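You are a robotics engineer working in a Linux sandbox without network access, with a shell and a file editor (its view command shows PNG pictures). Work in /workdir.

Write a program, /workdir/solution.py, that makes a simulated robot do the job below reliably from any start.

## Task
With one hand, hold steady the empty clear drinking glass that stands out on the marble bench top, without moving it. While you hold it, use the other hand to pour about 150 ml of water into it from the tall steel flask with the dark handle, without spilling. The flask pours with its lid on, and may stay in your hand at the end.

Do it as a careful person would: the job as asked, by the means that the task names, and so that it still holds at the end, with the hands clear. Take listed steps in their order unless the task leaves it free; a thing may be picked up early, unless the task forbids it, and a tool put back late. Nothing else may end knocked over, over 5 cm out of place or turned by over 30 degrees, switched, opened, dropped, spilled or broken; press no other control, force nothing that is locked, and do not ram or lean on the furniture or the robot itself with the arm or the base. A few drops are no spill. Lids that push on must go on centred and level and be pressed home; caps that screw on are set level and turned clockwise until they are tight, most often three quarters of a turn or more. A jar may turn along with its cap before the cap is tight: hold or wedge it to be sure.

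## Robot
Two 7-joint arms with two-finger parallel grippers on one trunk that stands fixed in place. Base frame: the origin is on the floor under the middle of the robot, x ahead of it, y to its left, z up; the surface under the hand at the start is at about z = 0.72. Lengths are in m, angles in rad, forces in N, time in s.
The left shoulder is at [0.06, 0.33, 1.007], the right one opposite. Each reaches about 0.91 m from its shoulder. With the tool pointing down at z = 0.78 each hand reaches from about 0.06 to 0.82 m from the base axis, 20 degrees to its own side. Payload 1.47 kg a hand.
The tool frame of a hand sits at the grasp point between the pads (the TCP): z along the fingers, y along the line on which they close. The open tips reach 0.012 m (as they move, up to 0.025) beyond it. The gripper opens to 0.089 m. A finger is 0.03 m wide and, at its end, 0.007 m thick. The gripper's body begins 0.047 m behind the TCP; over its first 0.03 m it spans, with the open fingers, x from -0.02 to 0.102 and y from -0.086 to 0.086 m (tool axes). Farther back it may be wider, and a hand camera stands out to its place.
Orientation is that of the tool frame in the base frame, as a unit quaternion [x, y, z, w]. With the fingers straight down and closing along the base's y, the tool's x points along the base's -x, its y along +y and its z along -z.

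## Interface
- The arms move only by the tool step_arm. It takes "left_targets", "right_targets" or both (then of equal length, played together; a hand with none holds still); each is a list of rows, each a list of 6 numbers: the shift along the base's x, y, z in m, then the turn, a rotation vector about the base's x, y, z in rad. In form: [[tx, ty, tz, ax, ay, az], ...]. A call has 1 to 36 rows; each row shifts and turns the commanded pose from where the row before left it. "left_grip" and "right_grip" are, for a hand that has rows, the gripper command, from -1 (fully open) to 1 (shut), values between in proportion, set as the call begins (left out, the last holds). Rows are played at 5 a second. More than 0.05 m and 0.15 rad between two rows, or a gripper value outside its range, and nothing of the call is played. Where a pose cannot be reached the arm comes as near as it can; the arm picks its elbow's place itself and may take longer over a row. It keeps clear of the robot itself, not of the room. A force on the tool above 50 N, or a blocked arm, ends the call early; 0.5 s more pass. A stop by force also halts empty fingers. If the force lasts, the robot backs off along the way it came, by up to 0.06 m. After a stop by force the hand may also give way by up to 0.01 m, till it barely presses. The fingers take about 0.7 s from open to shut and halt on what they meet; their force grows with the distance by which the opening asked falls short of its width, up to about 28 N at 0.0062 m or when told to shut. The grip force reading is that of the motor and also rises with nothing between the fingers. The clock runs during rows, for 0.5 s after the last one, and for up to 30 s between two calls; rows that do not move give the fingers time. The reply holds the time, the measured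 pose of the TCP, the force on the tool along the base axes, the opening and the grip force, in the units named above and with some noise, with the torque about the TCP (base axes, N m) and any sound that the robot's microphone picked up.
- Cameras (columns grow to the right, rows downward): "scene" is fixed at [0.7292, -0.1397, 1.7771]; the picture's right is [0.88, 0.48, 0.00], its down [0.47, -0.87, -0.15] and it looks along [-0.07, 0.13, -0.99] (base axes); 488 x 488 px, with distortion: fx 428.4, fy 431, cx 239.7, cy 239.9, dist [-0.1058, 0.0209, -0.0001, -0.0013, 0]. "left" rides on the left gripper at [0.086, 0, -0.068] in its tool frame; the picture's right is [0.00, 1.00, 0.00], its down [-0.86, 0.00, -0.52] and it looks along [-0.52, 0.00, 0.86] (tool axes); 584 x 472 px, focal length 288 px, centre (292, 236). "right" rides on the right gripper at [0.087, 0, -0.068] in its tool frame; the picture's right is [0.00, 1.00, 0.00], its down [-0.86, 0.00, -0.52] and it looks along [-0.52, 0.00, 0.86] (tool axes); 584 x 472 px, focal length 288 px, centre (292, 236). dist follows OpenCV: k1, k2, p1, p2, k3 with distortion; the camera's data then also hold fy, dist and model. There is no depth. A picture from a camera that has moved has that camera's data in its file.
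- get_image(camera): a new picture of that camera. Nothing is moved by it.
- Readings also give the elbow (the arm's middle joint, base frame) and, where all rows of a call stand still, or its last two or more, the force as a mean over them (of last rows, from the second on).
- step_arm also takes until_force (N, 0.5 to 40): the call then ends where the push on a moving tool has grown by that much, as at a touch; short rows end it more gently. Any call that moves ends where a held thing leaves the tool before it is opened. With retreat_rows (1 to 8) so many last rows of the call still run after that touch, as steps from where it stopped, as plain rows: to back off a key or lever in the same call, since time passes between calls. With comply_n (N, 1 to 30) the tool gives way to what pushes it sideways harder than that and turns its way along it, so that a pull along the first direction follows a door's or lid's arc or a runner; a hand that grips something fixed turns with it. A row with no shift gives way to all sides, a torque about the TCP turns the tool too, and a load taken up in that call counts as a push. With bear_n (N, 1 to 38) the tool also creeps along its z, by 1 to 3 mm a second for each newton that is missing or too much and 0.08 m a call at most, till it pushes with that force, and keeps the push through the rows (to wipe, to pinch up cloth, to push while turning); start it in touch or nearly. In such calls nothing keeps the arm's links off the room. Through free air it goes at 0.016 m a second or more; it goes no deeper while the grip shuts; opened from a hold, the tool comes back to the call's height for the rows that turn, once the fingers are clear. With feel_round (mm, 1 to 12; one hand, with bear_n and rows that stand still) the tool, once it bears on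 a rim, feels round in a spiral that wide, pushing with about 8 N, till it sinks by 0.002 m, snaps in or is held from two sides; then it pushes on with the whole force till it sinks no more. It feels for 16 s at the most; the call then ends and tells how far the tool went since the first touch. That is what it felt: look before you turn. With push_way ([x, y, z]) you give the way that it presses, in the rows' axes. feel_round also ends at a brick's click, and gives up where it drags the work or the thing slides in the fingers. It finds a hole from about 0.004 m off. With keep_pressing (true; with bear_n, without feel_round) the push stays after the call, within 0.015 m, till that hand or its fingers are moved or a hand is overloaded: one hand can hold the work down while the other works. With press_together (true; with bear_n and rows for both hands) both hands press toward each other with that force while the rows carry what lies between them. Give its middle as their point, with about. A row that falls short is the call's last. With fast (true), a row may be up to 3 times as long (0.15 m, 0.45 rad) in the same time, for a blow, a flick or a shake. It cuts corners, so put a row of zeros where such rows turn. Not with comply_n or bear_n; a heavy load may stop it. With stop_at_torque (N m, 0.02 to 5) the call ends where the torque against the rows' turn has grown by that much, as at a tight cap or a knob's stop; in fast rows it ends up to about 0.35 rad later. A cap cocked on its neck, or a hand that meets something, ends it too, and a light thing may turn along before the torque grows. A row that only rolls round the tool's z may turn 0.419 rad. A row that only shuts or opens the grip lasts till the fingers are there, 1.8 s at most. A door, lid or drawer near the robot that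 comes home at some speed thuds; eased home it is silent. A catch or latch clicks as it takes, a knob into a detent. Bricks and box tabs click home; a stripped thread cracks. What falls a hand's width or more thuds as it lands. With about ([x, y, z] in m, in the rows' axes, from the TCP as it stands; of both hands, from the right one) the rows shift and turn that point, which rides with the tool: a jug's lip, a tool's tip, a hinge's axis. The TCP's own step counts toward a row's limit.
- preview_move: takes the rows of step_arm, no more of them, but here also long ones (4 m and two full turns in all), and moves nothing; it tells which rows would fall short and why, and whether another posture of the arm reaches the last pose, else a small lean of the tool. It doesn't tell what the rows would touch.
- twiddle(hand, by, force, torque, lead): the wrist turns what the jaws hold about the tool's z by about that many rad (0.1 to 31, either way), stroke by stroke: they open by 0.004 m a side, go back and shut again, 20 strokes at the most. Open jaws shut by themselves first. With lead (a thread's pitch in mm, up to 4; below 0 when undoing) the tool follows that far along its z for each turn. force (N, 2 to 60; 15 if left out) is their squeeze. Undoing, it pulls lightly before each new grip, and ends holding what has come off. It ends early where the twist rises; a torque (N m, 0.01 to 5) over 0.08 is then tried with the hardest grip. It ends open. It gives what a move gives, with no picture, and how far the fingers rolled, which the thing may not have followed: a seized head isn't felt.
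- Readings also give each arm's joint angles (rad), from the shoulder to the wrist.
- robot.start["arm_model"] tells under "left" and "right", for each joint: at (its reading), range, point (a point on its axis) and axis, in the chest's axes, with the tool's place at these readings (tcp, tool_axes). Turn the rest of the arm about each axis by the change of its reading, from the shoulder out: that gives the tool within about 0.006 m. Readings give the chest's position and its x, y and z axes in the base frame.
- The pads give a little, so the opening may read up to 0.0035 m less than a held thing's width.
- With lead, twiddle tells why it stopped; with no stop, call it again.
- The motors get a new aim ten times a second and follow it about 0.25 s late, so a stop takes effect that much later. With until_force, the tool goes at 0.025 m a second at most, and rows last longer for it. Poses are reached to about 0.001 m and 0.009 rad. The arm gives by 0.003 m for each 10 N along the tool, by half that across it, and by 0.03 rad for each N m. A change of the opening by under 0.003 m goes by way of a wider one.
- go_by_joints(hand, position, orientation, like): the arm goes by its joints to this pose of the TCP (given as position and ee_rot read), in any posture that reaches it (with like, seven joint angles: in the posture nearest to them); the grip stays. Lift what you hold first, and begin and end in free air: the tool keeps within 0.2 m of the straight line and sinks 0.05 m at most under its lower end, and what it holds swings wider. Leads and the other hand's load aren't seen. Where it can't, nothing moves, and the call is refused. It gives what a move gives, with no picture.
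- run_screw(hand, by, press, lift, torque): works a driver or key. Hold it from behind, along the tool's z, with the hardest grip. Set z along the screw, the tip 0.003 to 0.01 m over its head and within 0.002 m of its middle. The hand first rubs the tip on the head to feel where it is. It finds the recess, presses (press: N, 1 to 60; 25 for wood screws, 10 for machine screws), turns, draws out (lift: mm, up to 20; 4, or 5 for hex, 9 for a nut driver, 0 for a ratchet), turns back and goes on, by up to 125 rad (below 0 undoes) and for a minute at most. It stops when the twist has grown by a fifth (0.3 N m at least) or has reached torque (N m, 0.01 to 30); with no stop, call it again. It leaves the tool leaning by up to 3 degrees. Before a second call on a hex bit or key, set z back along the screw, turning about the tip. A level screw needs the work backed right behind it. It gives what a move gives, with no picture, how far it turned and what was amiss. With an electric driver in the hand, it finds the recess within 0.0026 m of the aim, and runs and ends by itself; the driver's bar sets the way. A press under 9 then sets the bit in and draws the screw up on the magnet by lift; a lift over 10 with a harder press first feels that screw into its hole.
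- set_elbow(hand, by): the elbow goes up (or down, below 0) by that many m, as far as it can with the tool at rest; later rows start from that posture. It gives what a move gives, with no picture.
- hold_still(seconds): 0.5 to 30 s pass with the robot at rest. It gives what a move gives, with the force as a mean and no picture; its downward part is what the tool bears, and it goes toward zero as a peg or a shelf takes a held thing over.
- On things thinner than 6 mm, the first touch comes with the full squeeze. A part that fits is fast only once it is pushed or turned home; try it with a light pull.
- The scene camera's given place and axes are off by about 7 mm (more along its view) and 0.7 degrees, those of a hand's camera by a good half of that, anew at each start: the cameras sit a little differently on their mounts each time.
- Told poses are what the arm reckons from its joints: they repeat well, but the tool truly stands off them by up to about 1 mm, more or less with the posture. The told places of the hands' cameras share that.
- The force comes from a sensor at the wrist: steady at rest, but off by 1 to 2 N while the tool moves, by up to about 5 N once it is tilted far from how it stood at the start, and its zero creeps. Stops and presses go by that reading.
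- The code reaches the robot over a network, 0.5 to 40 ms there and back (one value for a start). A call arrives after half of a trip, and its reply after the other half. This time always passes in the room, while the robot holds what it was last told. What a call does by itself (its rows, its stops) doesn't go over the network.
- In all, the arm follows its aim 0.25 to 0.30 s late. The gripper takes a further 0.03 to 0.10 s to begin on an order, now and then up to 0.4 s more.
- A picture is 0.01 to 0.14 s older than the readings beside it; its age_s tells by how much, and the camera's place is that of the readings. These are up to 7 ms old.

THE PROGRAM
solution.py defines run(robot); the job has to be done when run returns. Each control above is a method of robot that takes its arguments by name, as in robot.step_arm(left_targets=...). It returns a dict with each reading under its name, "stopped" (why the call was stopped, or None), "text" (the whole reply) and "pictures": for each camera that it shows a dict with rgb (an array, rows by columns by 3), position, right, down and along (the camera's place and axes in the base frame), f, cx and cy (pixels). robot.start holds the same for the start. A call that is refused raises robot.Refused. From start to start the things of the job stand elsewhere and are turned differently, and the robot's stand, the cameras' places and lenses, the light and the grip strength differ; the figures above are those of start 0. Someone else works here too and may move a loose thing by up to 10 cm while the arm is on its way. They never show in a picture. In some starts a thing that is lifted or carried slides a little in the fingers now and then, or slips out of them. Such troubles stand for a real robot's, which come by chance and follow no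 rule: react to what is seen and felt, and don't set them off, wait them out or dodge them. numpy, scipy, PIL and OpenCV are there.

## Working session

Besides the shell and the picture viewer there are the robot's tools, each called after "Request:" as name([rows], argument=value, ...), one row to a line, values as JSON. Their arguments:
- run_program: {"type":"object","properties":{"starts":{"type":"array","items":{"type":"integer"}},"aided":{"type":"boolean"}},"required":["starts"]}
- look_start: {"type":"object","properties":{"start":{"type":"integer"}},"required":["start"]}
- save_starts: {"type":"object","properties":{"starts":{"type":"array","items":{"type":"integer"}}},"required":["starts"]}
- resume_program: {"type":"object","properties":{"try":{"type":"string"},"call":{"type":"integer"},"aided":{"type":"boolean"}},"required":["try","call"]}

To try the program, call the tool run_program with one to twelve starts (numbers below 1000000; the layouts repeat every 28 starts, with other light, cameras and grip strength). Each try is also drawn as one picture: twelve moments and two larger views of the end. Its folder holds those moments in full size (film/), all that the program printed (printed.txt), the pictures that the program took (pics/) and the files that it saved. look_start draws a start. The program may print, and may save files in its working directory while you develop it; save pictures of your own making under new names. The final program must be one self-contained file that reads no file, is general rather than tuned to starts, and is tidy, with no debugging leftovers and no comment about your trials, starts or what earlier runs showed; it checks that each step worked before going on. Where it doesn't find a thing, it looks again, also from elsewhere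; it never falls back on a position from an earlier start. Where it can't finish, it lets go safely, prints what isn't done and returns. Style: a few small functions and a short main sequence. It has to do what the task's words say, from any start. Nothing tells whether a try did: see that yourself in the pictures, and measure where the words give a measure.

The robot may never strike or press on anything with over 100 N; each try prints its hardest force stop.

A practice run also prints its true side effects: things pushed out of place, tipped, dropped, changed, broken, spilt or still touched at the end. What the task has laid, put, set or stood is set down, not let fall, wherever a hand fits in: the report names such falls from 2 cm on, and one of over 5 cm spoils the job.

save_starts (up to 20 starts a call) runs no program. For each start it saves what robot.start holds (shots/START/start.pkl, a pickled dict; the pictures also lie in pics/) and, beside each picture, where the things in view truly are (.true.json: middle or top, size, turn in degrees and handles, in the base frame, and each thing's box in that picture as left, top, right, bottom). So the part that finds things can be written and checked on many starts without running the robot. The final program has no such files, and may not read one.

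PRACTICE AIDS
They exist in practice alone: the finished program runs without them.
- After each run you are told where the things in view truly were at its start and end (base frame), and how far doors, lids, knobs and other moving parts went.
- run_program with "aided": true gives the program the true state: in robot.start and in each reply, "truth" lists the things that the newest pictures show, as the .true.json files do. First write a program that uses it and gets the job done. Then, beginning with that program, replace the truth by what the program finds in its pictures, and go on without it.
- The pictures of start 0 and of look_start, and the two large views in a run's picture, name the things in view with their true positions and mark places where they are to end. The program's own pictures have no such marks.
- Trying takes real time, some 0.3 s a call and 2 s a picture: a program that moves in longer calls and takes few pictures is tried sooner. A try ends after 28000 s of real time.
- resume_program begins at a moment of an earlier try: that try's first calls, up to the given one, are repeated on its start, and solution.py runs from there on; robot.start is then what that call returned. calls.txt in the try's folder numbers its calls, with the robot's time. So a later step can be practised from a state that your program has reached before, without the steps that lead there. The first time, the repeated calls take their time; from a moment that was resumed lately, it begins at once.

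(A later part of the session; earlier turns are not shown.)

```bash
cd /workdir/dev; wc -l p1_geom.py p2_plan.py p3_hand.py a1.py; cat p1_geom.py
```

```text
  304 p1_geom.py
  184 p2_plan.py
   93 p3_hand.py
  167 a1.py
  748 total
"""Hold the drinking glass with the left hand and pour 150 ml into it from the flask with the right.

The flask is held by the outer bar of its handle, one finger through the loop, so that a roll of the
wrist pours. Where the handle can't be taken that way, the flask is first turned and set down again.
The amount is read from the water level in the left hand's camera.
"""
from collections import namedtuple
from itertools import repeat

import cv2
import numpy as np
from scipy import ndimage
from scipy.spatial.transform import Rotation

DEG = np.pi / 180
UP = np.array([0.0, 0.0, 1.0])
BENCH_Z = 0.72

# The flask in its own frame: origin under its axis, x toward the handle.
BODY_RADIUS, LID_RADIUS, LID_TOP = 0.056, 0.0585, 0.314
BAR_X, BAR_THICKNESS = 0.099, 0.010
SPOUT = np.array([-0.074, 0.0, 0.29])
FLASK_BALLS = np.array([[0, 0, z, 0.062] for z in np.linspace(0.04, 0.28, 6)]
                       + [[0.088, 0, z, 0.026] for z in (0.16, 0.21, 0.265)] + [[-0.06, 0, 0.28, 0.02]])

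# The glass in its own frame: origin under its axis.
GLASS_HEIGHT, RIM_RADIUS, FOOT_RADIUS = 0.132, 0.0355, 0.028
GLASS_BALLS = np.array([[0, 0, z, 0.042] for z in (0.03, 0.07, 0.11)])

# Boxes (low corner, high corner) that the arms keep out of, wide enough for any stand of the robot.
ROOM = np.array([
    [[0.18, -2.0, 0.0], [2.0, 0.5, BENCH_Z + 0.005]],  # bench
    [[1.01, -2.0, 0.0], [2.0, 2.0, 3.0]],  # wall
    [[0.45, 0.365, 0.0], [2.0, 2.0, 1.04]],  # dressing table
    [[0.55, 0.5, 0.0], [2.0, 2.0, 3.0]],  # things on it
    [[0.70, -2.0, 0.0], [2.0, -0.51, 0.97]],  # television stand
    [[0.60, -2.0, 0.0], [2.0, -0.60, 0.97]],
    [[0.75, -2.0, 0.0], [2.0, -0.70, 3.0]],  # television
    [[0.40, -2.0, 0.0], [2.0, -0.75, 0.85]],  # cup
    [[-1.0, -0.04, 0.0], [-0.07, 0.04, 3.0]],  # the robot's mast
    [[-1.0, -0.6, 0.0], [0.2, 0.6, 0.75]],  # the robot's plate
])


class Trouble(Exception):
    """A step did not work."""


# ---------------------------------------------------------------- geometry

def unit(v):
    return np.asarray(v, float) / np.linalg.norm(v, axis=-1, keepdims=True)


def heading(angle):
    return np.array([np.cos(angle), np.sin(angle), 0.0])


def turn(vector):
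    return Rotation.from_rotvec(vector).as_matrix()


def rotvec(R):
    return Rotation.from_matrix(R).as_rotvec()


def frame(R, p):
    T = np.eye(4)
    T[:3, :3], T[:3, 3] = R, p
    return T


def standing(x, y, yaw=0.0, z=BENCH_Z):
    return frame(turn(UP * yaw), [x, y, z])


def yaw_of(T):
    return np.arctan2(-T[0, 1], T[1, 1])


def tilt_of(flask):
    return np.arctan2(flask[2, 0], flask[2, 2])


def wrapped(angle):
    return (angle + np.pi) % (2 * np.pi) - np.pi


def placed(T, points):
    return np.asarray(points) @ T[:3, :3].T + T[:3, 3]


def placed_balls(T, balls):
    return np.column_stack([placed(T, balls[:, :3]), balls[:, 3]])


def shifted(T, shift):
    return frame(T[:3, :3], T[:3, 3] + shift)


def backed(T, distance):
    return shifted(T, -distance * T[:3, 2])


def tipped(flask, angle, about):
    """The flask tipped toward its spout round one of its own points."""
    R = turn([0, -angle, 0])
    return flask @ frame(R, about - R @ about)


def tool_axes(yaw, pitch, camera_up=True):
    z = heading(yaw) * np.cos(pitch) - UP * np.sin(pitch)
    x = (heading(yaw) * np.sin(pitch) + UP * np.cos(pitch)) * (1 if camera_up else -1)
    return np.column_stack([x, np.cross(z, x), z])


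def difference(A, B):
    """Shift and rotation vector that take pose A to pose B."""
    return B[:3, 3] - A[:3, 3], rotvec(B[:3, :3] @ A[:3, :3].T)


def near(A, B, distance, angle):
    shift, twist = difference(A, B)
    return np.linalg.norm(shift) < distance and np.linalg.norm(twist) < angle


def densify(poses, step=0.04, angle=0.15):
    dense = [poses[0]]
    for A, B in zip(poses, poses[1:]):
        shift, twist = difference(A, B)
        n = int(max(np.linalg.norm(shift) / step, np.linalg.norm(twist) / angle)) + 1
        dense += [frame(turn(twist * k / n) @ A[:3, :3], A[:3, 3] + shift * k / n) for k in range(1, n + 1)]
    return dense


def ball_gap(balls, others):
    """Least clearance between each set of balls (..., n, 4) and the other balls (m, 4)."""
    if not len(others):
        return np.full(balls.shape[:-2], np.inf)
    apart = np.linalg.norm(balls[..., None, :3] - others[:, :3], axis=-1)
    return (apart - others[:, 3] - balls[..., None, 3]).min((-2, -1))


def box_gap(balls, boxes):
    centres = balls[..., None, :3]
    outside = np.maximum(boxes[:, 0] - centres, centres - boxes[:, 1]).clip(0)
    return (np.linalg.norm(outside, axis=-1) - balls[..., None, 3]).min((-2, -1))


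# ---------------------------------------------------------------- arm model

# Ways along a chain of poses: first and last postures, and the ease (0 to 1) of each, which is the
# least of its margins from joint stops, singularities and obstacles.
Ways = namedtuple("Ways", "first last ease")
GOOD_EASE = 0.7


class Arm:
    """Kinematics and clearance of one arm, for many postures (rows of Q) at once."""

    LINKS = 12  # the first balls cover the arm, the rest the gripper
    TOOL_BALLS = np.array([
        [0, 0, -0.247, 0.052], [0, 0, -0.2, 0.045], [0, 0, -0.155, 0.047], [-0.01, 0, -0.105, 0.05],
        [0, 0.03, -0.07, 0.03], [0, -0.03, -0.07, 0.03], [0.09, 0, -0.081, 0.022],
        [0, 0.068, -0.062, 0.02], [0, -0.068, -0.062, 0.02], [0, 0.05, -0.005, 0.02], [0, -0.05, -0.005, 0.02]])

    def __init__(self, start, hand):
        model = start["arm_model"][hand]
        chest = frame(np.array(start["chest axes"]).T, start["chest position"])
        self.name = hand
        self.zero, self.posture = np.array(model["at"]), np.array(start[f"{hand}_joint angles"])
        self.chance = np.random.default_rng(0)
        self.missed = []  # postures that the arm would not take
        self.low, self.high = np.array(model["range"]).T
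        self.points = placed(chest, model["point"])
        self.axes = unit(model["axis"]) @ chest[:3, :3].T
        self.skews = np.array([np.cross(np.eye(3), axis) for axis in self.axes])
        self.tcp = placed(chest, model["tcp"])
        self.tool = turn(rotvec(chest[:3, :3] @ np.array(model["tool_axes"]).T))
        self.column = np.array([[*(self.points[0] - drop * UP), 0.075] for drop in (0, 0.1, 0.2)])

    def forward(self, Q):
        """Place and axes of the tool, and a point and the direction of each joint's axis."""
        R, t = np.tile(np.eye(3), (len(Q), 1, 1)), np.zeros((len(Q), 3))
        points, axes = np.empty((len(Q), 7, 3)), np.empty((len(Q), 7, 3))
        for i, K in enumerate(self.skews):
            points[:, i], axes[:, i] = R @ self.points[i] + t, R @ self.axes[i]
            angle = (Q[:, i] - self.zero[i])[:, None, None]
            R = R @ (np.eye(3) + np.sin(angle) * K + (1 - np.cos(angle)) * (K @ K))
            t = points[:, i] - R @ self.points[i]
        return R @ self.tcp + t, R @ self.tool, points, axes

    def solve(self, Q, T, rounds):
        """Least-motion steps toward pose T: postures, which of them got there, their distance from a singularity."""
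        for k in range(rounds + 1):
            p, R, points, axes = self.forward(Q)
            twist = 0.5 * np.cross(R.transpose(0, 2, 1), T[:3, :3].T).sum(1)
            miss = np.hstack([T[:3, 3] - p, 0.3 * twist])
            J = np.concatenate([np.cross(axes, p[:, None] - points), 0.3 * axes], 2)
            JJ = J.transpose(0, 2, 1) @ J
            if k < rounds:
                dq = (J @ np.linalg.solve(JJ + 3e-4 * np.eye(6), miss[..., None]))[..., 0]
                Q = np.clip(Q + dq / np.maximum(1, np.abs(dq).max(1, keepdims=True) / 0.4), self.low, self.high)
        reached = (np.linalg.norm(miss, axis=1) < 0.002) & (np.einsum("nij,ij->n", R, T[:3, :3]) > 2.9)
        return Q, reached, np.sqrt(np.abs(np.linalg.eigvalsh(JJ)[:, 0]))

    def ways_at(self, T):
        """Ways that begin at pose T, in distinct postures."""
        seeds = self.chance.uniform(np.maximum(self.low, -2.8), np.minimum(self.high, 2.8), (300, 7))
        Q, reached, _ = self.solve(np.vstack([self.posture, seeds]), T, 30)
        for missed in self.missed:
            reached &= np.abs(Q - missed).max(1) > 0.4
        Q = Q[reached]
        Q = Q[np.unique(np.round(Q / 0.25), axis=0, return_index=True)[1]]
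        return Ways(Q, Q, np.ones(len(Q)))

    def way_on(self):
        """The way that begins in the arm's present posture."""
        return Ways(self.posture[None], self.posture[None], np.ones(1))

    def balls(self, Q):
        p, R, points, axes = self.forward(Q)
        shoulder, upper, elbow, wrist = (points[:, i] for i in (1, 2, 3, 4))
        links = [((shoulder + upper) / 2, 0.06), (upper, 0.06)]
        links += [(elbow + side * 0.045 * axes[:, 3], 0.06) for side in (-1, 1)]
        links += [(elbow + part * (wrist - elbow), 0.06) for part in (0.25, 0.5)]
        links += [(wrist + part * (elbow - wrist) + side * 0.045 * axes[:, 5], 0.05) for part in (0.25, 0) for side in (-1, 1)]
        centres = np.concatenate([np.stack([centre for centre, _ in links], 1),
                                  p[:, None] + self.TOOL_BALLS[:, :3] @ R.transpose(0, 2, 1)], 1)
        radii = np.r_[[radius for _, radius in links], self.TOOL_BALLS[:, 3]]
        return np.concatenate([centres, np.broadcast_to(radii[:, None], (len(Q), len(radii), 1))], 2)

    def gap(self, Q, things, handled=()):
        """Clearance from the room, the arm's own body and things; only the gripper may come near what is handled."""
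        balls = self.balls(Q)
        hand, upper = balls[:, self.LINKS:, None], balls[:, None, :5]
        folded = (np.linalg.norm(hand[..., :3] - upper[..., :3], axis=3) - hand[..., 3] - upper[..., 3]).min((1, 2))
        return np.minimum.reduce([box_gap(balls, ROOM), ball_gap(balls[:, 6:], self.column), folded,
                                  ball_gap(balls, things), ball_gap(balls[:, :self.LINKS], handled)])

    def follow(self, ways, poses, things, handled, ease=1.0):
        """Those of the ways that can go on along the poses; `handled` has the balls of the handled thing at each."""
        first, Q, ease = ways.first, ways.last, np.minimum(ways.ease, ease)
        for T, balls in zip(poses, handled):
            if not len(Q):
                break
            Q, reached, agility = self.solve(Q, T, 3)
            stops = np.minimum(Q - self.low, self.high - Q).min(1)
            ease = np.minimum.reduce([ease, stops / 0.4, agility / 0.06, self.gap(Q, things, balls) / 0.03])
            keep = reached & (ease > 0)
            first, Q, ease = first[keep], Q[keep], ease[keep]
        return Ways(first, Q, ease)

    def handiest(self, Q, ease):
        """Index of a posture that is easy and not far from the present one."""
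        return np.argmax(np.minimum(ease, GOOD_EASE) - 0.04 * np.linalg.norm(Q - self.posture, axis=1))

    def route(self, goal, things):
        """Closely spaced postures on a clear way to the goal, or None; two random trees grow till they meet."""
        ends = np.array([self.posture, goal])
        need, floor = min(0.04, *self.gap(ends, things)) - 0.004, self.forward(ends)[0][:, 2].min() - 0.1

        def line(a, b):
            return np.linspace(a, b, int(np.abs(b - a).max() / 0.05) + 2)

        def clear_part(a, b):
            Q = line(a, b)
            return Q[np.logical_and.accumulate((self.gap(Q, things) > need) & (self.forward(Q)[0][:, 2] > floor))]

        def grow(tree, toward):
            branch = min(tree, key=lambda branch: np.linalg.norm(branch[-1] - toward))
            tree.append(branch + [clear_part(branch[-1], toward)[-1]])
            return tree[-1]

        trees, sample = [[[self.posture]], [[goal]]], goal
        for k in range(600):
            grown = grow(trees[k % 2], sample)
            met = grow(trees[1 - k % 2], grown[-1])
            if np.allclose(grown[-1], met[-1]):
                corners = (grown + met[::-1])[::-1 if k % 2 else 1]
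                break
            sample = self.chance.normal(self.posture + self.chance.random() * (goal - self.posture), 0.3 + 0.003 * k)
            sample = sample.clip(self.low + 0.2, self.high - 0.2)
        else:
            return None
        Q = np.vstack([line(a, b) for a, b in zip(corners, corners[1:])])
        for _ in range(2):
            lines = []
            while len(Q) > 1:
                end = next((k for k in range(len(Q) - 1, 1, -3) if np.allclose(clear_part(Q[0], Q[k])[-1], Q[k])), 1)
                lines, Q = lines + [line(Q[0], Q[end])], Q[end:]
            Q = np.vstack(lines)[::-1]
        return Q

    def plain_stretch(self, route):
        """How far the route runs straight in the joints with the tool close to a straight line."""
        places = self.forward(route)[0]
        for end in range(2, len(route)):
            parts = np.linspace(0, 1, end + 1)[:, None]
            if (np.abs(route[0] + parts * (route[end] - route[0]) - route[:end + 1]).max() > 0.06
                    or np.linalg.norm(places[0] + parts * (places[end] - places[0]) - places[:end + 1], axis=1).max() > 0.1
                    or places[:end, 2].min() < min(places[0, 2], places[end, 2]) - 0.02):
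                return end - 1
        return len(route) - 1
```

```bash
cd /workdir/dev; cat p2_plan.py
```

```text
# ---------------------------------------------------------------- planning

FRONT_EDGE, MIDDLE = np.array([-0.052, 0.0, 0.0]), np.array([0.0, 0.0, 0.15])
CARRY_TILT = 20 * DEG  # tipped this far, the flask hangs firmly in the fingers
FIRST_TILT, LAST_TILT = 55 * DEG, 95 * DEG  # the range of tilts with the spout over the glass
TRAVEL_Z = 1.14  # joint moves begin and end this high, over everything on the bench
TRAY_HALF = np.array([0.16, 0.125])
HANDY_YAW, HANDY_SPOT = -105 * DEG, np.array([0.58, -0.26])  # round here the flask is easy to fetch

Station = namedtuple("Station", "ease grasp posture balls way")  # the left hand's hold, and the heading of the spout
Fetch = namedtuple("Fetch", "ease hand grasp posture station")
Shift = namedtuple("Shift", "ease hand grasp posture target sweep")


def handle_grasp(side, height, pitch=0.0):
    """The tool in the flask's frame, coming from one side with a finger through the loop."""
    return backed(frame(tool_axes(side * 90 * DEG, pitch), [BAR_X, 0, height]), 0.013 + 0.02 * pitch)


def glass_grasp(yaw):
    """The tool in the glass's frame; its camera hangs below it and sees the water from the side."""
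    return backed(frame(tool_axes(yaw, 25 * DEG, camera_up=False), [0, 0, 0.093]), 0.010)


POUR_GRASP = handle_grasp(1, 0.198)
TURN_GRASPS = [(hand, handle_grasp(side, 0.225, pitch * DEG)) for pitch in (0, 15)
               for hand, side in (("right", -1), ("right", 1), ("left", -1), ("left", 1))]


def approach(pose):
    """The way to a grasp: high up, a far look, a near look, the grasp itself."""
    far = shifted(backed(pose, 0.14), 0.06 * UP)
    return [shifted(far, (TRAVEL_Z - far[2, 3]) * UP), far, backed(pose, 0.075), pose]


def lifting(flask):
    """Poses of the flask as it is leant on its front edge and then raised."""
    leaning = tipped(flask, CARRY_TILT / 2, FRONT_EDGE)
    return densify([flask, leaning], angle=0.09) + [shifted(tipped(leaning, CARRY_TILT / 2, MIDDLE), 0.04 * UP)]


def landing(flask):
    """Poses of the flask as it is lowered onto its front edge and then stood up."""
    leaning = [tipped(flask, part * CARRY_TILT, FRONT_EDGE) for part in np.linspace(1, 0, 5)]
    return [shifted(leaning[0], 0.04 * UP)] + leaning


def pouring(glass, way, tilt):
    """Pose of the flask with its spout just over the glass and pointing along the heading `way`."""
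    R = turn(UP * (way + np.pi)) @ turn([0, -tilt, 0])
    height = GLASS_HEIGHT + 0.021 + 0.1 * max(0, 72 * DEG - tilt)
    return frame(R, glass[:3, 3] + height * UP - 0.009 * heading(way) - R @ SPOUT)


def waiting(glass, way):
    """Pose of the flask beside the glass, before and after pouring."""
    return shifted(pouring(glass, way, 40 * DEG), 0.03 * UP - 0.11 * heading(way))


def swung(A, B, sweep=None):
    """Poses of the flask from A to B, turning by `sweep` about the vertical and never leaning sideways."""
    sweep = wrapped(yaw_of(B) - yaw_of(A)) if sweep is None else sweep
    tilt = tilt_of(B) - tilt_of(A)
    a, b = placed(A, MIDDLE), placed(B, MIDDLE)
    poses = []
    for part in np.linspace(0, 1, int(max(np.linalg.norm(b - a) / 0.05, abs(sweep) / 0.17, abs(tilt) / 0.17)) + 2):
        R = turn(UP * sweep * part) @ A[:3, :3] @ turn([0, -tilt * part, 0])
        poses.append(frame(R, a + (b - a) * part - R @ MIDDLE))
    return poses


def carry(arm, ways, flasks, grasp, things, ease=1.0):
    """Arm.follow for a hand that takes the flask through these poses."""
    if not len(ways.ease):
        return ways
    balls = np.array([placed_balls(flask, FLASK_BALLS) for flask in flasks])
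    stretch = max(np.linalg.norm((placed(flask, MIDDLE) - arm.points[0])[:2]) for flask in flasks)
    ease = min(ease, ball_gap(balls, things).min() / 0.02, max(0.2, (0.9 - stretch) / 0.05))
    return arm.follow(ways, [flask @ grasp for flask in flasks], things, balls, ease)


def reach(arm, ways, poses, things, handled):
    """Arm.follow for an empty hand near a thing that stands still."""
    return arm.follow(ways, densify(poses, step=0.06), things, repeat(handled))


def best_of(plans):
    """The first plan that is easy enough, else the easiest, else None."""
    best = None
    for plan in plans:
        if best is None or plan.ease > best.ease:
            best = plan
            if best.ease >= GOOD_EASE:
                break
    return best


def plan_stations(left, glass):
    """Stations at the glass, in the order of preference."""
    holds, stations = {}, []
    for yaw in range(-60, 16, 15):
        poses = approach(glass @ glass_grasp(yaw * DEG))
        holds[yaw] = reach(left, left.ways_at(poses[0]), poses, (), placed_balls(glass, GLASS_BALLS))
    for way, yaw in ((90, -15), (105, -15), (75, -30), (90, -30), (105, 0), (90, 0), (75, -15), (120, 0),
                     (60, -45), (105, 15), (75, -45), (60, -30), (120, 15), (45, -60)):
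        ways = holds[yaw]
        if len(ways.ease):
            balls = left.balls(ways.last)
            elbow_out = balls[:, 2:6, 1].mean(1)
            k = left.handiest(ways.first, ways.ease.clip(0, GOOD_EASE) + 0.5 * (elbow_out - elbow_out.max()))
            stations.append(Station(ways.ease[k], glass_grasp(yaw * DEG), ways.first[k], balls[k], way * DEG))
    return sorted(stations, key=lambda station: -min(station.ease, GOOD_EASE))


def plan_pickup(arm, flask, grasp, things):
    """Ways from high above the handle to the lifted flask."""
    poses = approach(flask @ grasp)
    ways = reach(arm, arm.ways_at(poses[0]), poses, things, placed_balls(flask, FLASK_BALLS))
    return carry(arm, ways, lifting(flask), grasp, things)


def plan_pours(right, ways, flask, grasp, glass, stations, things):
    """Plans for taking the lifted flask to each station and tipping it there."""
    for station in stations if len(ways.ease) else ():
        tipping = [waiting(glass, station.way)] + [pouring(glass, station.way, t) for t in (FIRST_TILT, LAST_TILT)]
        beside = carry(right, ways, swung(flask, tipping[0]), grasp, things)
        poured = carry(right, beside, densify(tipping), grasp, station.balls, station.ease)
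        if len(poured.ease):
            k = right.handiest(poured.first, poured.ease)
            yield Fetch(poured.ease[k], "right", grasp, poured.first[k], station)


def plan_fetch(right, flask, glass, stations, things):
    ways = plan_pickup(right, flask, POUR_GRASP, things)
    return best_of(plan_pours(right, ways, lifting(flask)[-1], POUR_GRASP, glass, stations, things))


def free_places(flask, tray):
    """Poses in which the flask could be stood on the bench, clear of the tray; the nearest first."""
    spots = [(x, y) for x in (0.42, 0.5, 0.58, 0.66, 0.74) for y in (-0.12, -0.2, -0.28, -0.36, -0.44)
             if np.linalg.norm((np.abs((x, y) - tray) - TRAY_HALF).clip(0)) > BODY_RADIUS + 0.025]
    places = [standing(x, y, yaw * DEG) for x, y in spots for yaw in range(-180, 180, 15)]
    return sorted(places, key=lambda place: abs(wrapped(yaw_of(place) - yaw_of(flask)))
                  + 2 * np.linalg.norm(place[:3, 3] - flask[:3, 3]))


def plan_landings(arm, ways, flask, grasp, target, things):
    """Plans for standing the lifted flask at the target and leaving it."""
    sinking, least = landing(target), wrapped(yaw_of(target) - yaw_of(flask))
    for sweep in (least, least - np.copysign(2 * np.pi, least)):
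        if abs(sweep) < 220 * DEG:
            landed = carry(arm, ways, swung(flask, sinking[0], sweep) + sinking[1:], grasp, things)
            gone = reach(arm, landed, approach(target @ grasp)[::-1], things, placed_balls(target, FLASK_BALLS))
            if len(gone.ease):
                k = arm.handiest(gone.first, gone.ease)
                yield Shift(gone.ease[k], arm.name, grasp, gone.first[k], target, sweep)


def plan_shift(arms, flask, glass, stations, things, tray):
    """A shift after which the right hand can fetch the flask, or failing that one that helps toward it."""
    pickups = [(arms[hand], grasp, plan_pickup(arms[hand], flask, grasp, things[hand])) for hand, grasp in TURN_GRASPS]

    def shift_to(target):
        return best_of(shift for arm, grasp, ways in pickups if len(ways.ease)
                       for shift in plan_landings(arm, ways, lifting(flask)[-1], grasp, target, things[arm.name]))

    def with_fetch(shifts):
        best = 0
        for shift in filter(None, shifts):
            fetch = shift.ease > best and plan_fetch(arms["right"], shift.target, glass, stations[:8], things["right"])
            if fetch:
                best = max(best, min(shift.ease, fetch.ease))
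                yield shift._replace(ease=min(shift.ease, fetch.ease) + 0.15)

    def away(pose):
        return abs(wrapped(yaw_of(pose) - HANDY_YAW)) + 4 * np.linalg.norm(pose[:2, 3] - HANDY_SPOT)

    places = free_places(flask, tray)
    handy = [place for place in places if abs(wrapped(yaw_of(place) - HANDY_YAW)) < 95 * DEG]
    better = sorted((place for place in places if away(place) < away(flask) - 0.3), key=away)
    return (best_of(with_fetch(map(shift_to, handy)))
            or next((shift for shift in map(shift_to, better) if shift and shift.ease > 0.15), None))
```

```bash
cd /workdir/dev; cat p3_hand.py; cat a1.py; cat cam.py; cat mont.py
```

```text
# ---------------------------------------------------------------- the robot

FULL_OPENING = 0.089
PARKED = {"left": np.array([0.0, -0.45, -0.5, 2.03, -0.21, 1.52, -2.37]),
          "right": np.array([0.2, -0.6, -0.5, 2.05, -0.26, 1.58, -2.37])}


class Rig:
    """The robot, its newest readings and its two hands."""

    def __init__(self, robot):
        self.robot, self.readings = robot, robot.start
        self.hands = {name: Hand(self, name) for name in ("left", "right")}
        self.left, self.right = self.hands.values()
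        self.arms = {name: hand.arm for name, hand in self.hands.items()}

    def call(self, control, **arguments):
        """Use a control; True unless it was stopped early."""
        try:
            self.readings = getattr(self.robot, control)(**arguments)
        except self.robot.Refused as refusal:
            raise Trouble(f"{control} was refused: {refusal}") from None
        for hand in self.hands.values():
            hand.arm.posture = hand.reading("joint angles")
        return not self.readings["stopped"]

    def other(self, hand):
        return self.left if hand is self.right else self.right


class Hand:
    def __init__(self, rig, name):
        self.rig, self.name, self.arm = rig, name, Arm(rig.robot.start, name)
        self.aim = self.pose()

    def reading(self, key):
        return np.array(self.rig.readings[f"{self.name}_{key}"])

    def pose(self):
        return frame(Rotation.from_quat(self.reading("ee_rot")).as_matrix(), self.reading("position"))

    def balls(self):
        return self.arm.balls(self.arm.posture[None])[0]

    def move(self, poses, step=0.02, angle=0.08, **options):
        """Take the tool through the poses; False if a touch or a loss stopped it on the way."""
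        poses = densify([self.aim, *poses], step, angle)
        rows = [np.concatenate(difference(A, B)).tolist() for A, B in zip(poses, poses[1:])]
        for first in range(0, len(rows), 36):
            if not self.rig.call("step_arm", **{f"{self.name}_targets": rows[first:first + 36]}, **options):
                self.aim = self.pose()
                return False
        self.aim = poses[-1]
        if not near(self.pose(), self.aim, 0.015, 0.1):
            self.aim = self.pose()
            raise Trouble(f"the {self.name} hand fell short of its aim")
        return True

    def open_to(self, opening):
        grip = 1 - 2 * opening / FULL_OPENING
        self.rig.call("step_arm", **{f"{self.name}_targets": [[0] * 6] * 3, f"{self.name}_grip": grip})

    def travel(self, goal, things):
        """Bring the empty hand to a posture by its joints, well round the things; False if it isn't reached."""
        things, part = np.vstack([things + (0, 0, 0, 0.05), self.rig.other(self).balls()]), 1.0
        for _ in range(12):
            route = self.arm.route(goal, things)
            if route is None:
                break
            leg = route[max(1, int(part * self.arm.plain_stretch(route)))]
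            places, axes = self.arm.forward(leg[None])[:2]
            try:
                free = self.rig.call("go_by_joints", hand=self.name, position=places[0].tolist(), like=leg.tolist(),
                                     orientation=Rotation.from_matrix(axes[0]).as_quat().tolist())
            except Trouble:
                part = self.arm.chance.uniform(0.2, 0.7)
                continue
            self.aim, part = frame(axes[0], places[0]) if free else self.pose(), 1.0
            if not free:
                raise Trouble(f"the {self.name} arm met something")
            if np.allclose(leg, goal):
                if np.abs(self.arm.posture - goal).max() < 0.25:
                    return True
                break
        self.arm.missed.append(goal)
        return False

    def park(self, things):
        parked = self.arm.forward(PARKED[self.name][None])[0][0]
        if np.linalg.norm(self.pose()[:3, 3] - parked) > 0.05:
            self.travel(PARKED[self.name], things)

import pickle
np.set_printoptions(precision=3, suppress=True, linewidth=200)
LOG = []
import builtins
VERBOSE = []
def print(*a):
    line = ' '.join(map(str, a)); VERBOSE.append(line)
    if any(w in line for w in ('MOVED', 'TROUBLE', 'STOP', 'sound', 'MISSED', 'SLID')): builtins.print(line[:170])
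def fs(F): return f'({F[0,3]:.3f},{F[1,3]:.3f},{F[2,3]:.3f},y{yaw_of(F)/DEG:.0f},t{tilt_of(F)/DEG:.0f})'

class Scene:
    def __init__(self, rig):
        self.rig = rig
        self.flask = self.glass = self.holder = None
        self.take(rig.robot.start['truth'])
        self.tray = self.glass[:2, 3] + (0.011, 0.007)
    def take(self, truth):
        T = {t['name']: t for t in truth}
        if 'steel flask' in T and T['steel flask']['tilt'] < 2:
            f = T['steel flask']; y = f['yaw'] * DEG
            xy = T['flask lid']['centre'][:2] if 'flask lid' in T else (np.array(f['centre']) - 0.016 * heading(y))[:2]
            self.flask = standing(*xy, y)
        if 'drinking glass' in T:
            self.glass = standing(*T['drinking glass']['centre'][:2], 0, 0.724)
        return T
    def see(self, camera, tag, **extra):
        r = self.rig.robot.get_image(camera=camera)
        T = self.take(r['truth'])
        LOG.append(dict(tag=tag, camera=camera, picture=r['pictures'][camera], truth=T, flask=self.flask, glass=self.glass,
                        readings={k: v for k, v in self.rig.readings.items() if k not in ('pictures', 'truth')}, **extra))
        f, g = T.get('steel flask'), T.get('drinking glass')
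        off = ''
        if f and self.holder:
            E = self.holder[0].pose() @ np.linalg.inv(self.holder[1])
            off = f"inhand {np.round(1000 * E[:3, :3].T @ (f['centre'] - placed(E, [0.016, 0, 0.146])))} dtilt {f['tilt'] - tilt_of(E) / DEG:.1f}"
        print(f"  [{self.rig.readings['clock']:.0f}] {camera} {tag}: flask", f and (f['centre'], f['yaw'], f['tilt']), 'glass', g and (g['centre'][:2], g['tilt']), off)
        return T
    def balls(self):
        return np.vstack([placed_balls(self.flask, FLASK_BALLS), placed_balls(self.glass, GLASS_BALLS)])

def feel(hand, tag, grasp=None):
    hand.rig.call('hold_still', seconds=0.6)
    print(f"  [{hand.rig.readings['clock']:.0f}] {tag} F {hand.reading('mean force')} M {hand.reading('moment')} w {hand.reading('width')} {hand.reading('grip_force')}",
)

def take_flask(rig, hand, scene, grasp, posture):
    planned = scene.flask
    if not hand.travel(posture, scene.balls()):
        print('MISSED', posture, hand.arm.posture); return False
    hand.open_to(0.034)
    scene.see('scene', 'flask entry')
    for k in (1, 2, 3):
        if not near(scene.flask, planned, 0.025, 12 * DEG):
            print('FLASK MOVED', fs(planned), fs(scene.flask), 'before', k)
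            hand.move(approach(planned @ grasp)[:k][::-1])
            return False
        if not hand.move([approach(scene.flask @ grasp)[k]], **({'step': 0.01, 'until_force': 6} if k == 3 else {})): print('STOP', rig.readings['stopped'])
        scene.see(hand.name, f'flask {k}', grasp=grasp)
    hand.open_to(0)
    feel(hand, 'shut', grasp); scene.holder = (hand, grasp)
    scene.see(hand.name, 'held', grasp=grasp)
    if not hand.move([f @ grasp for f in lifting(scene.flask)], step=0.01, angle=0.04): print('STOP', rig.readings['stopped'])
    feel(hand, 'lifted', grasp)
    scene.see(hand.name, 'held', grasp=grasp)
    return True

def put_flask(rig, hand, scene, grasp, target, sweep=None):
    sinking = landing(target)
    if not hand.move([f @ grasp for f in swung(hand.aim @ np.linalg.inv(grasp), sinking[0], sweep)]): print('STOP', rig.readings['stopped'])
    feel(hand, 'over target', grasp)
    scene.see(hand.name, 'held', grasp=grasp)
    touched = not hand.move([shifted(sinking[1], -0.02 * UP) @ grasp], step=0.004, until_force=4)
    drop = (hand.aim @ np.linalg.inv(grasp))[2, 3] - sinking[1][2, 3]
    feel(hand, f'touch {touched} {drop:.4f}', grasp)
    hand.move([shifted(f, drop * UP) @ grasp for f in sinking[2:]], step=0.01, angle=0.04)
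    feel(hand, 'stood', grasp); scene.holder = None
    hand.open_to(0.034)
    way = approach(hand.aim)[::-1]
    hand.move(way[1:3])
    scene.see(hand.name, 'flask 1', grasp=grasp)
    hand.move(way[3:])
    print('put', fs(target), fs(scene.flask))

def fetch_flask(rig, scene):
    for _ in range(6):
        stations = plan_stations(rig.left.arm, scene.glass)
        glass = placed_balls(scene.glass, GLASS_BALLS)
        parked = {name: arm.balls(PARKED[name][None])[0] for name, arm in rig.arms.items()}
        things = {"left": np.vstack([glass, parked["right"]]), "right": np.vstack([glass, parked["left"]])}
        fetch = plan_fetch(rig.right.arm, scene.flask, scene.glass, stations, things["right"])
        shift = None if fetch and fetch.ease > 0.3 else plan_shift(rig.arms, scene.flask, scene.glass, stations, things, scene.tray)
        if shift and (not fetch or shift.ease > fetch.ease + 0.25):
            print('turn', shift.hand, f'{shift.ease - 0.15:.2f}', fs(scene.flask), fs(shift.target), round(shift.sweep / DEG))
            hand = rig.hands[shift.hand]
            rig.other(hand).park(scene.balls())
            if take_flask(rig, hand, scene, shift.grasp, shift.posture):
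                put_flask(rig, hand, scene, shift.grasp, shift.target, shift.sweep)
        elif fetch:
            print('fetch', f'{fetch.ease:.2f}', fs(scene.flask), round(fetch.station.way / DEG), fetch.posture)
            rig.left.park(scene.balls())
            if take_flask(rig, rig.right, scene, POUR_GRASP, fetch.posture):
                return fetch.station
        else:
            raise Trouble('no plan')
    raise Trouble('too many')

def run(robot):
    rig = Rig(robot); scene = Scene(rig); right, left = rig.right, rig.left; G = POUR_GRASP
    print('start', fs(scene.flask), fs(scene.glass))
    call = rig.call
    def loud(control, **kw):
        ok = call(control, **kw)
        odd = [l for l in rig.readings['text'].split('\n') if not l.startswith(('left_', 'right_', 'clock', 'chest', 'truth'))]
        if not ok or any(w in rig.readings['text'] for w in ('sound', 'leant', 'reach', 'slid', 'slip')): print('  !!', control, (rig.readings['stopped'] or '')[:90], [o[:200] for o in odd[1:4] if not o.startswith('stopped')])
        return ok
    rig.call = loud
    try:
        glass0 = scene.glass
        station = fetch_flask(rig, scene); home = scene.flask
        held = lambda: right.aim @ np.linalg.inv(G)
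        for k in range(5):
            if k or not near(scene.glass, glass0, 0.02, 1):
                if not near(scene.glass, glass0, 0.02, 1): print('GLASS MOVED', fs(glass0), fs(scene.glass))
                glass0 = scene.glass
                plan = best_of(plan_pours(right.arm, right.arm.way_on(), held(), G, scene.glass, plan_stations(left.arm, scene.glass), np.vstack([left.balls(), placed_balls(scene.glass, GLASS_BALLS)])))
                if not plan: raise Trouble('no restation')
                station = plan.station
            print('station', round(station.ease, 2), round(station.way / DEG), round(np.arctan2(station.grasp[1, 2], station.grasp[0, 2]) / DEG))
            if not right.move([f @ G for f in swung(held(), waiting(scene.glass, station.way))]): print('STOP', rig.readings['stopped'])
            feel(right, 'waiting', G); scene.see('right', 'held', grasp=G)
            left.open_to(FULL_OPENING)
            if not left.travel(station.posture, np.vstack([placed_balls(held(), FLASK_BALLS), placed_balls(scene.glass, GLASS_BALLS)])):
                print('MISSED', station.posture, left.arm.posture); continue
            scene.see('scene', 'glass entry')
            for j in (1, 2, 3):
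                if not near(scene.glass, glass0, 0.02, 1):
                    left.move(approach(glass0 @ station.grasp)[:j][::-1]); print('GLASS MOVED before', j)
                    break
                left.move([approach(scene.glass @ station.grasp)[j]], **({'step': 0.01, 'until_force': 5} if j == 3 else {}))
                scene.see('left', f'glass {j}')
            else:
                break
        left.open_to(0.0623); feel(left, 'glass held'); scene.see('left', 'glass held')
        glass = scene.glass
        right.move([pouring(glass, station.way, FIRST_TILT) @ G], step=0.01, angle=0.05)
        feel(right, 'first', G); scene.see('right', 'held', grasp=G); scene.see('left', 'pour', tilt=55)
        last = 55
        for tilt in (70, 78, 81, 82.5, 84, 85, 86):
            right.move([pouring(glass, station.way, t * DEG) @ G for t in np.linspace(last, tilt, 3)], step=0.01, angle=0.02); last = tilt
            if tilt > 80:
                if tilt in (82.5, 85): scene.see('left', 'flow', tilt=tilt)
                rig.call('hold_still', seconds=1.5)
            feel(right, f'tilt {tilt}', G); scene.see('left', 'pour', tilt=tilt)
        scene.see('right', 'held', grasp=G)
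        right.move([f @ G for f in (pouring(glass, station.way, 72 * DEG), pouring(glass, station.way, FIRST_TILT), waiting(glass, station.way))], step=0.01, angle=0.06)
        feel(right, 'back', G); scene.see('left', 'full')
        left.open_to(FULL_OPENING); way = approach(left.aim)[::-1]; left.move(way[1:3]); scene.see('left', 'after'); left.move(way[3:])
        left.park(np.vstack([placed_balls(held(), FLASK_BALLS), placed_balls(scene.glass, GLASS_BALLS)]))
        things = np.vstack([left.balls(), placed_balls(scene.glass, GLASS_BALLS)])
        plan = best_of(p for t in [home] + free_places(held(), scene.tray) for p in plan_landings(right.arm, right.arm.way_on(), held(), G, t, things))
        if plan: put_flask(rig, right, scene, G, plan.target, plan.sweep)
    except Trouble as e:
        print('TROUBLE', e); print(rig.readings['text'])
    finally:
        open('verbose.txt', 'w').write('\n'.join(VERBOSE))
        pickle.dump(LOG, open('log.pkl', 'wb'))
import json,numpy as np,cv2
from PIL import Image
def load(f):
    c=json.load(open(f.replace('.png','.json'))); c={k:(np.array(v) if isinstance(v,list) else v) for k,v in c.items()}
    c['rgb']=np.array(Image.open(f).convert('RGB')); return c
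def project(c,P):
    d=np.asarray(P,float)-c['position']; z=d@c['along']; x=d@c['right']/z; y=d@c['down']/z
    if 'dist' in c:
        k1,k2,p1,p2,k3=c['dist']; r=x*x+y*y; g=1+r*(k1+r*(k2+r*k3))
        x,y=x*g+2*p1*x*y+p2*(r+2*x*x),y*g+p1*(r+2*y*y)+2*p2*x*y
    return np.stack([c['cx']+c['f']*x,c['cy']+c.get('fy',c['f'])*y],-1)
def rect(c,o,u,v,ur,vr,res,grid=0.01,gamma=0.6,lab=2):
    U=np.arange(ur[0],ur[1],res);V=np.arange(vr[1],vr[0],-res)
    P=np.array(o)+U[None,:,None]*np.array(u)+V[:,None,None]*np.array(v)
    m=project(c,P).astype(np.float32)
    im=cv2.remap(c['rgb'],m[...,0],m[...,1],cv2.INTER_CUBIC)
    im=(255*(im/255.)**gamma).astype(np.uint8)
    ov=im.copy()
    for k in range(int(np.ceil(ur[0]/grid)),int(ur[1]/grid)+1):
        x=int(round((k*grid-ur[0])/res)); cv2.line(ov,(x,0),(x,9999),(0,255,0),1)
        if k%lab==0: cv2.putText(im,f'{k*grid*1000:.0f}',(x,12),0,0.4,(255,0,0)); cv2.putText(ov,f'{k*grid*1000:.0f}',(x,12),0,0.4,(255,0,0))
    for k in range(int(np.ceil(vr[0]/grid)),int(vr[1]/grid)+1):
        y=int(round((vr[1]-k*grid)/res)); cv2.line(ov,(0,y),(9999,y),(0,255,0),1)
        if k%lab==0: cv2.putText(im,f'{k*grid*1000:.0f}',(0,y),0,0.4,(255,0,0)); cv2.putText(ov,f'{k*grid*1000:.0f}',(0,y),0,0.4,(255,0,0))
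    return cv2.addWeighted(im,0.8,ov,0.2,0)
def ray(c,uv):
    uv=np.asarray(uv,float).reshape(-1,1,2)
    K=np.array([[c['f'],0,c['cx']],[0,c.get('fy',c['f']),c['cy']],[0,0,1]])
    n=cv2.undistortPoints(uv,K,np.array(c.get('dist',np.zeros(5)),float)).reshape(-1,2)
    d=n[:,:1]*c['right']+n[:,1:]*c['down']+c['along']
    return d/np.linalg.norm(d,axis=1,keepdims=True)
def tri(obs):
    A=0;b=0
    for c,uv in obs:
        d=ray(c,uv)[0];M=np.eye(3)-np.outer(d,d);A=A+M;b=b+M@c['position']
    p=np.linalg.solve(A,b); return p,[np.round(project(c,p)-uv,1) for c,uv in obs]
import sys
from PIL import Image,ImageDraw
out,cols,sc=sys.argv[1],int(sys.argv[2]),float(sys.argv[3]); fs=sys.argv[4:]
ims=[Image.open(f).convert('RGB') for f in fs]
ims=[i.resize((int(i.width*sc),int(i.height*sc)),Image.LANCZOS) for i in ims]
w=max(i.width for i in ims);h=max(i.height for i in ims)
M=Image.new('RGB',(w*cols,h*((len(ims)+cols-1)//cols)))
for k,(i,f) in enumerate(zip(ims,fs)):
    ImageDraw.Draw(i).text((3,3),f[-34:],fill='red',font_size=13); M.paste(i,(w*(k%cols),h*(k//cols)))
M.save(out)
```

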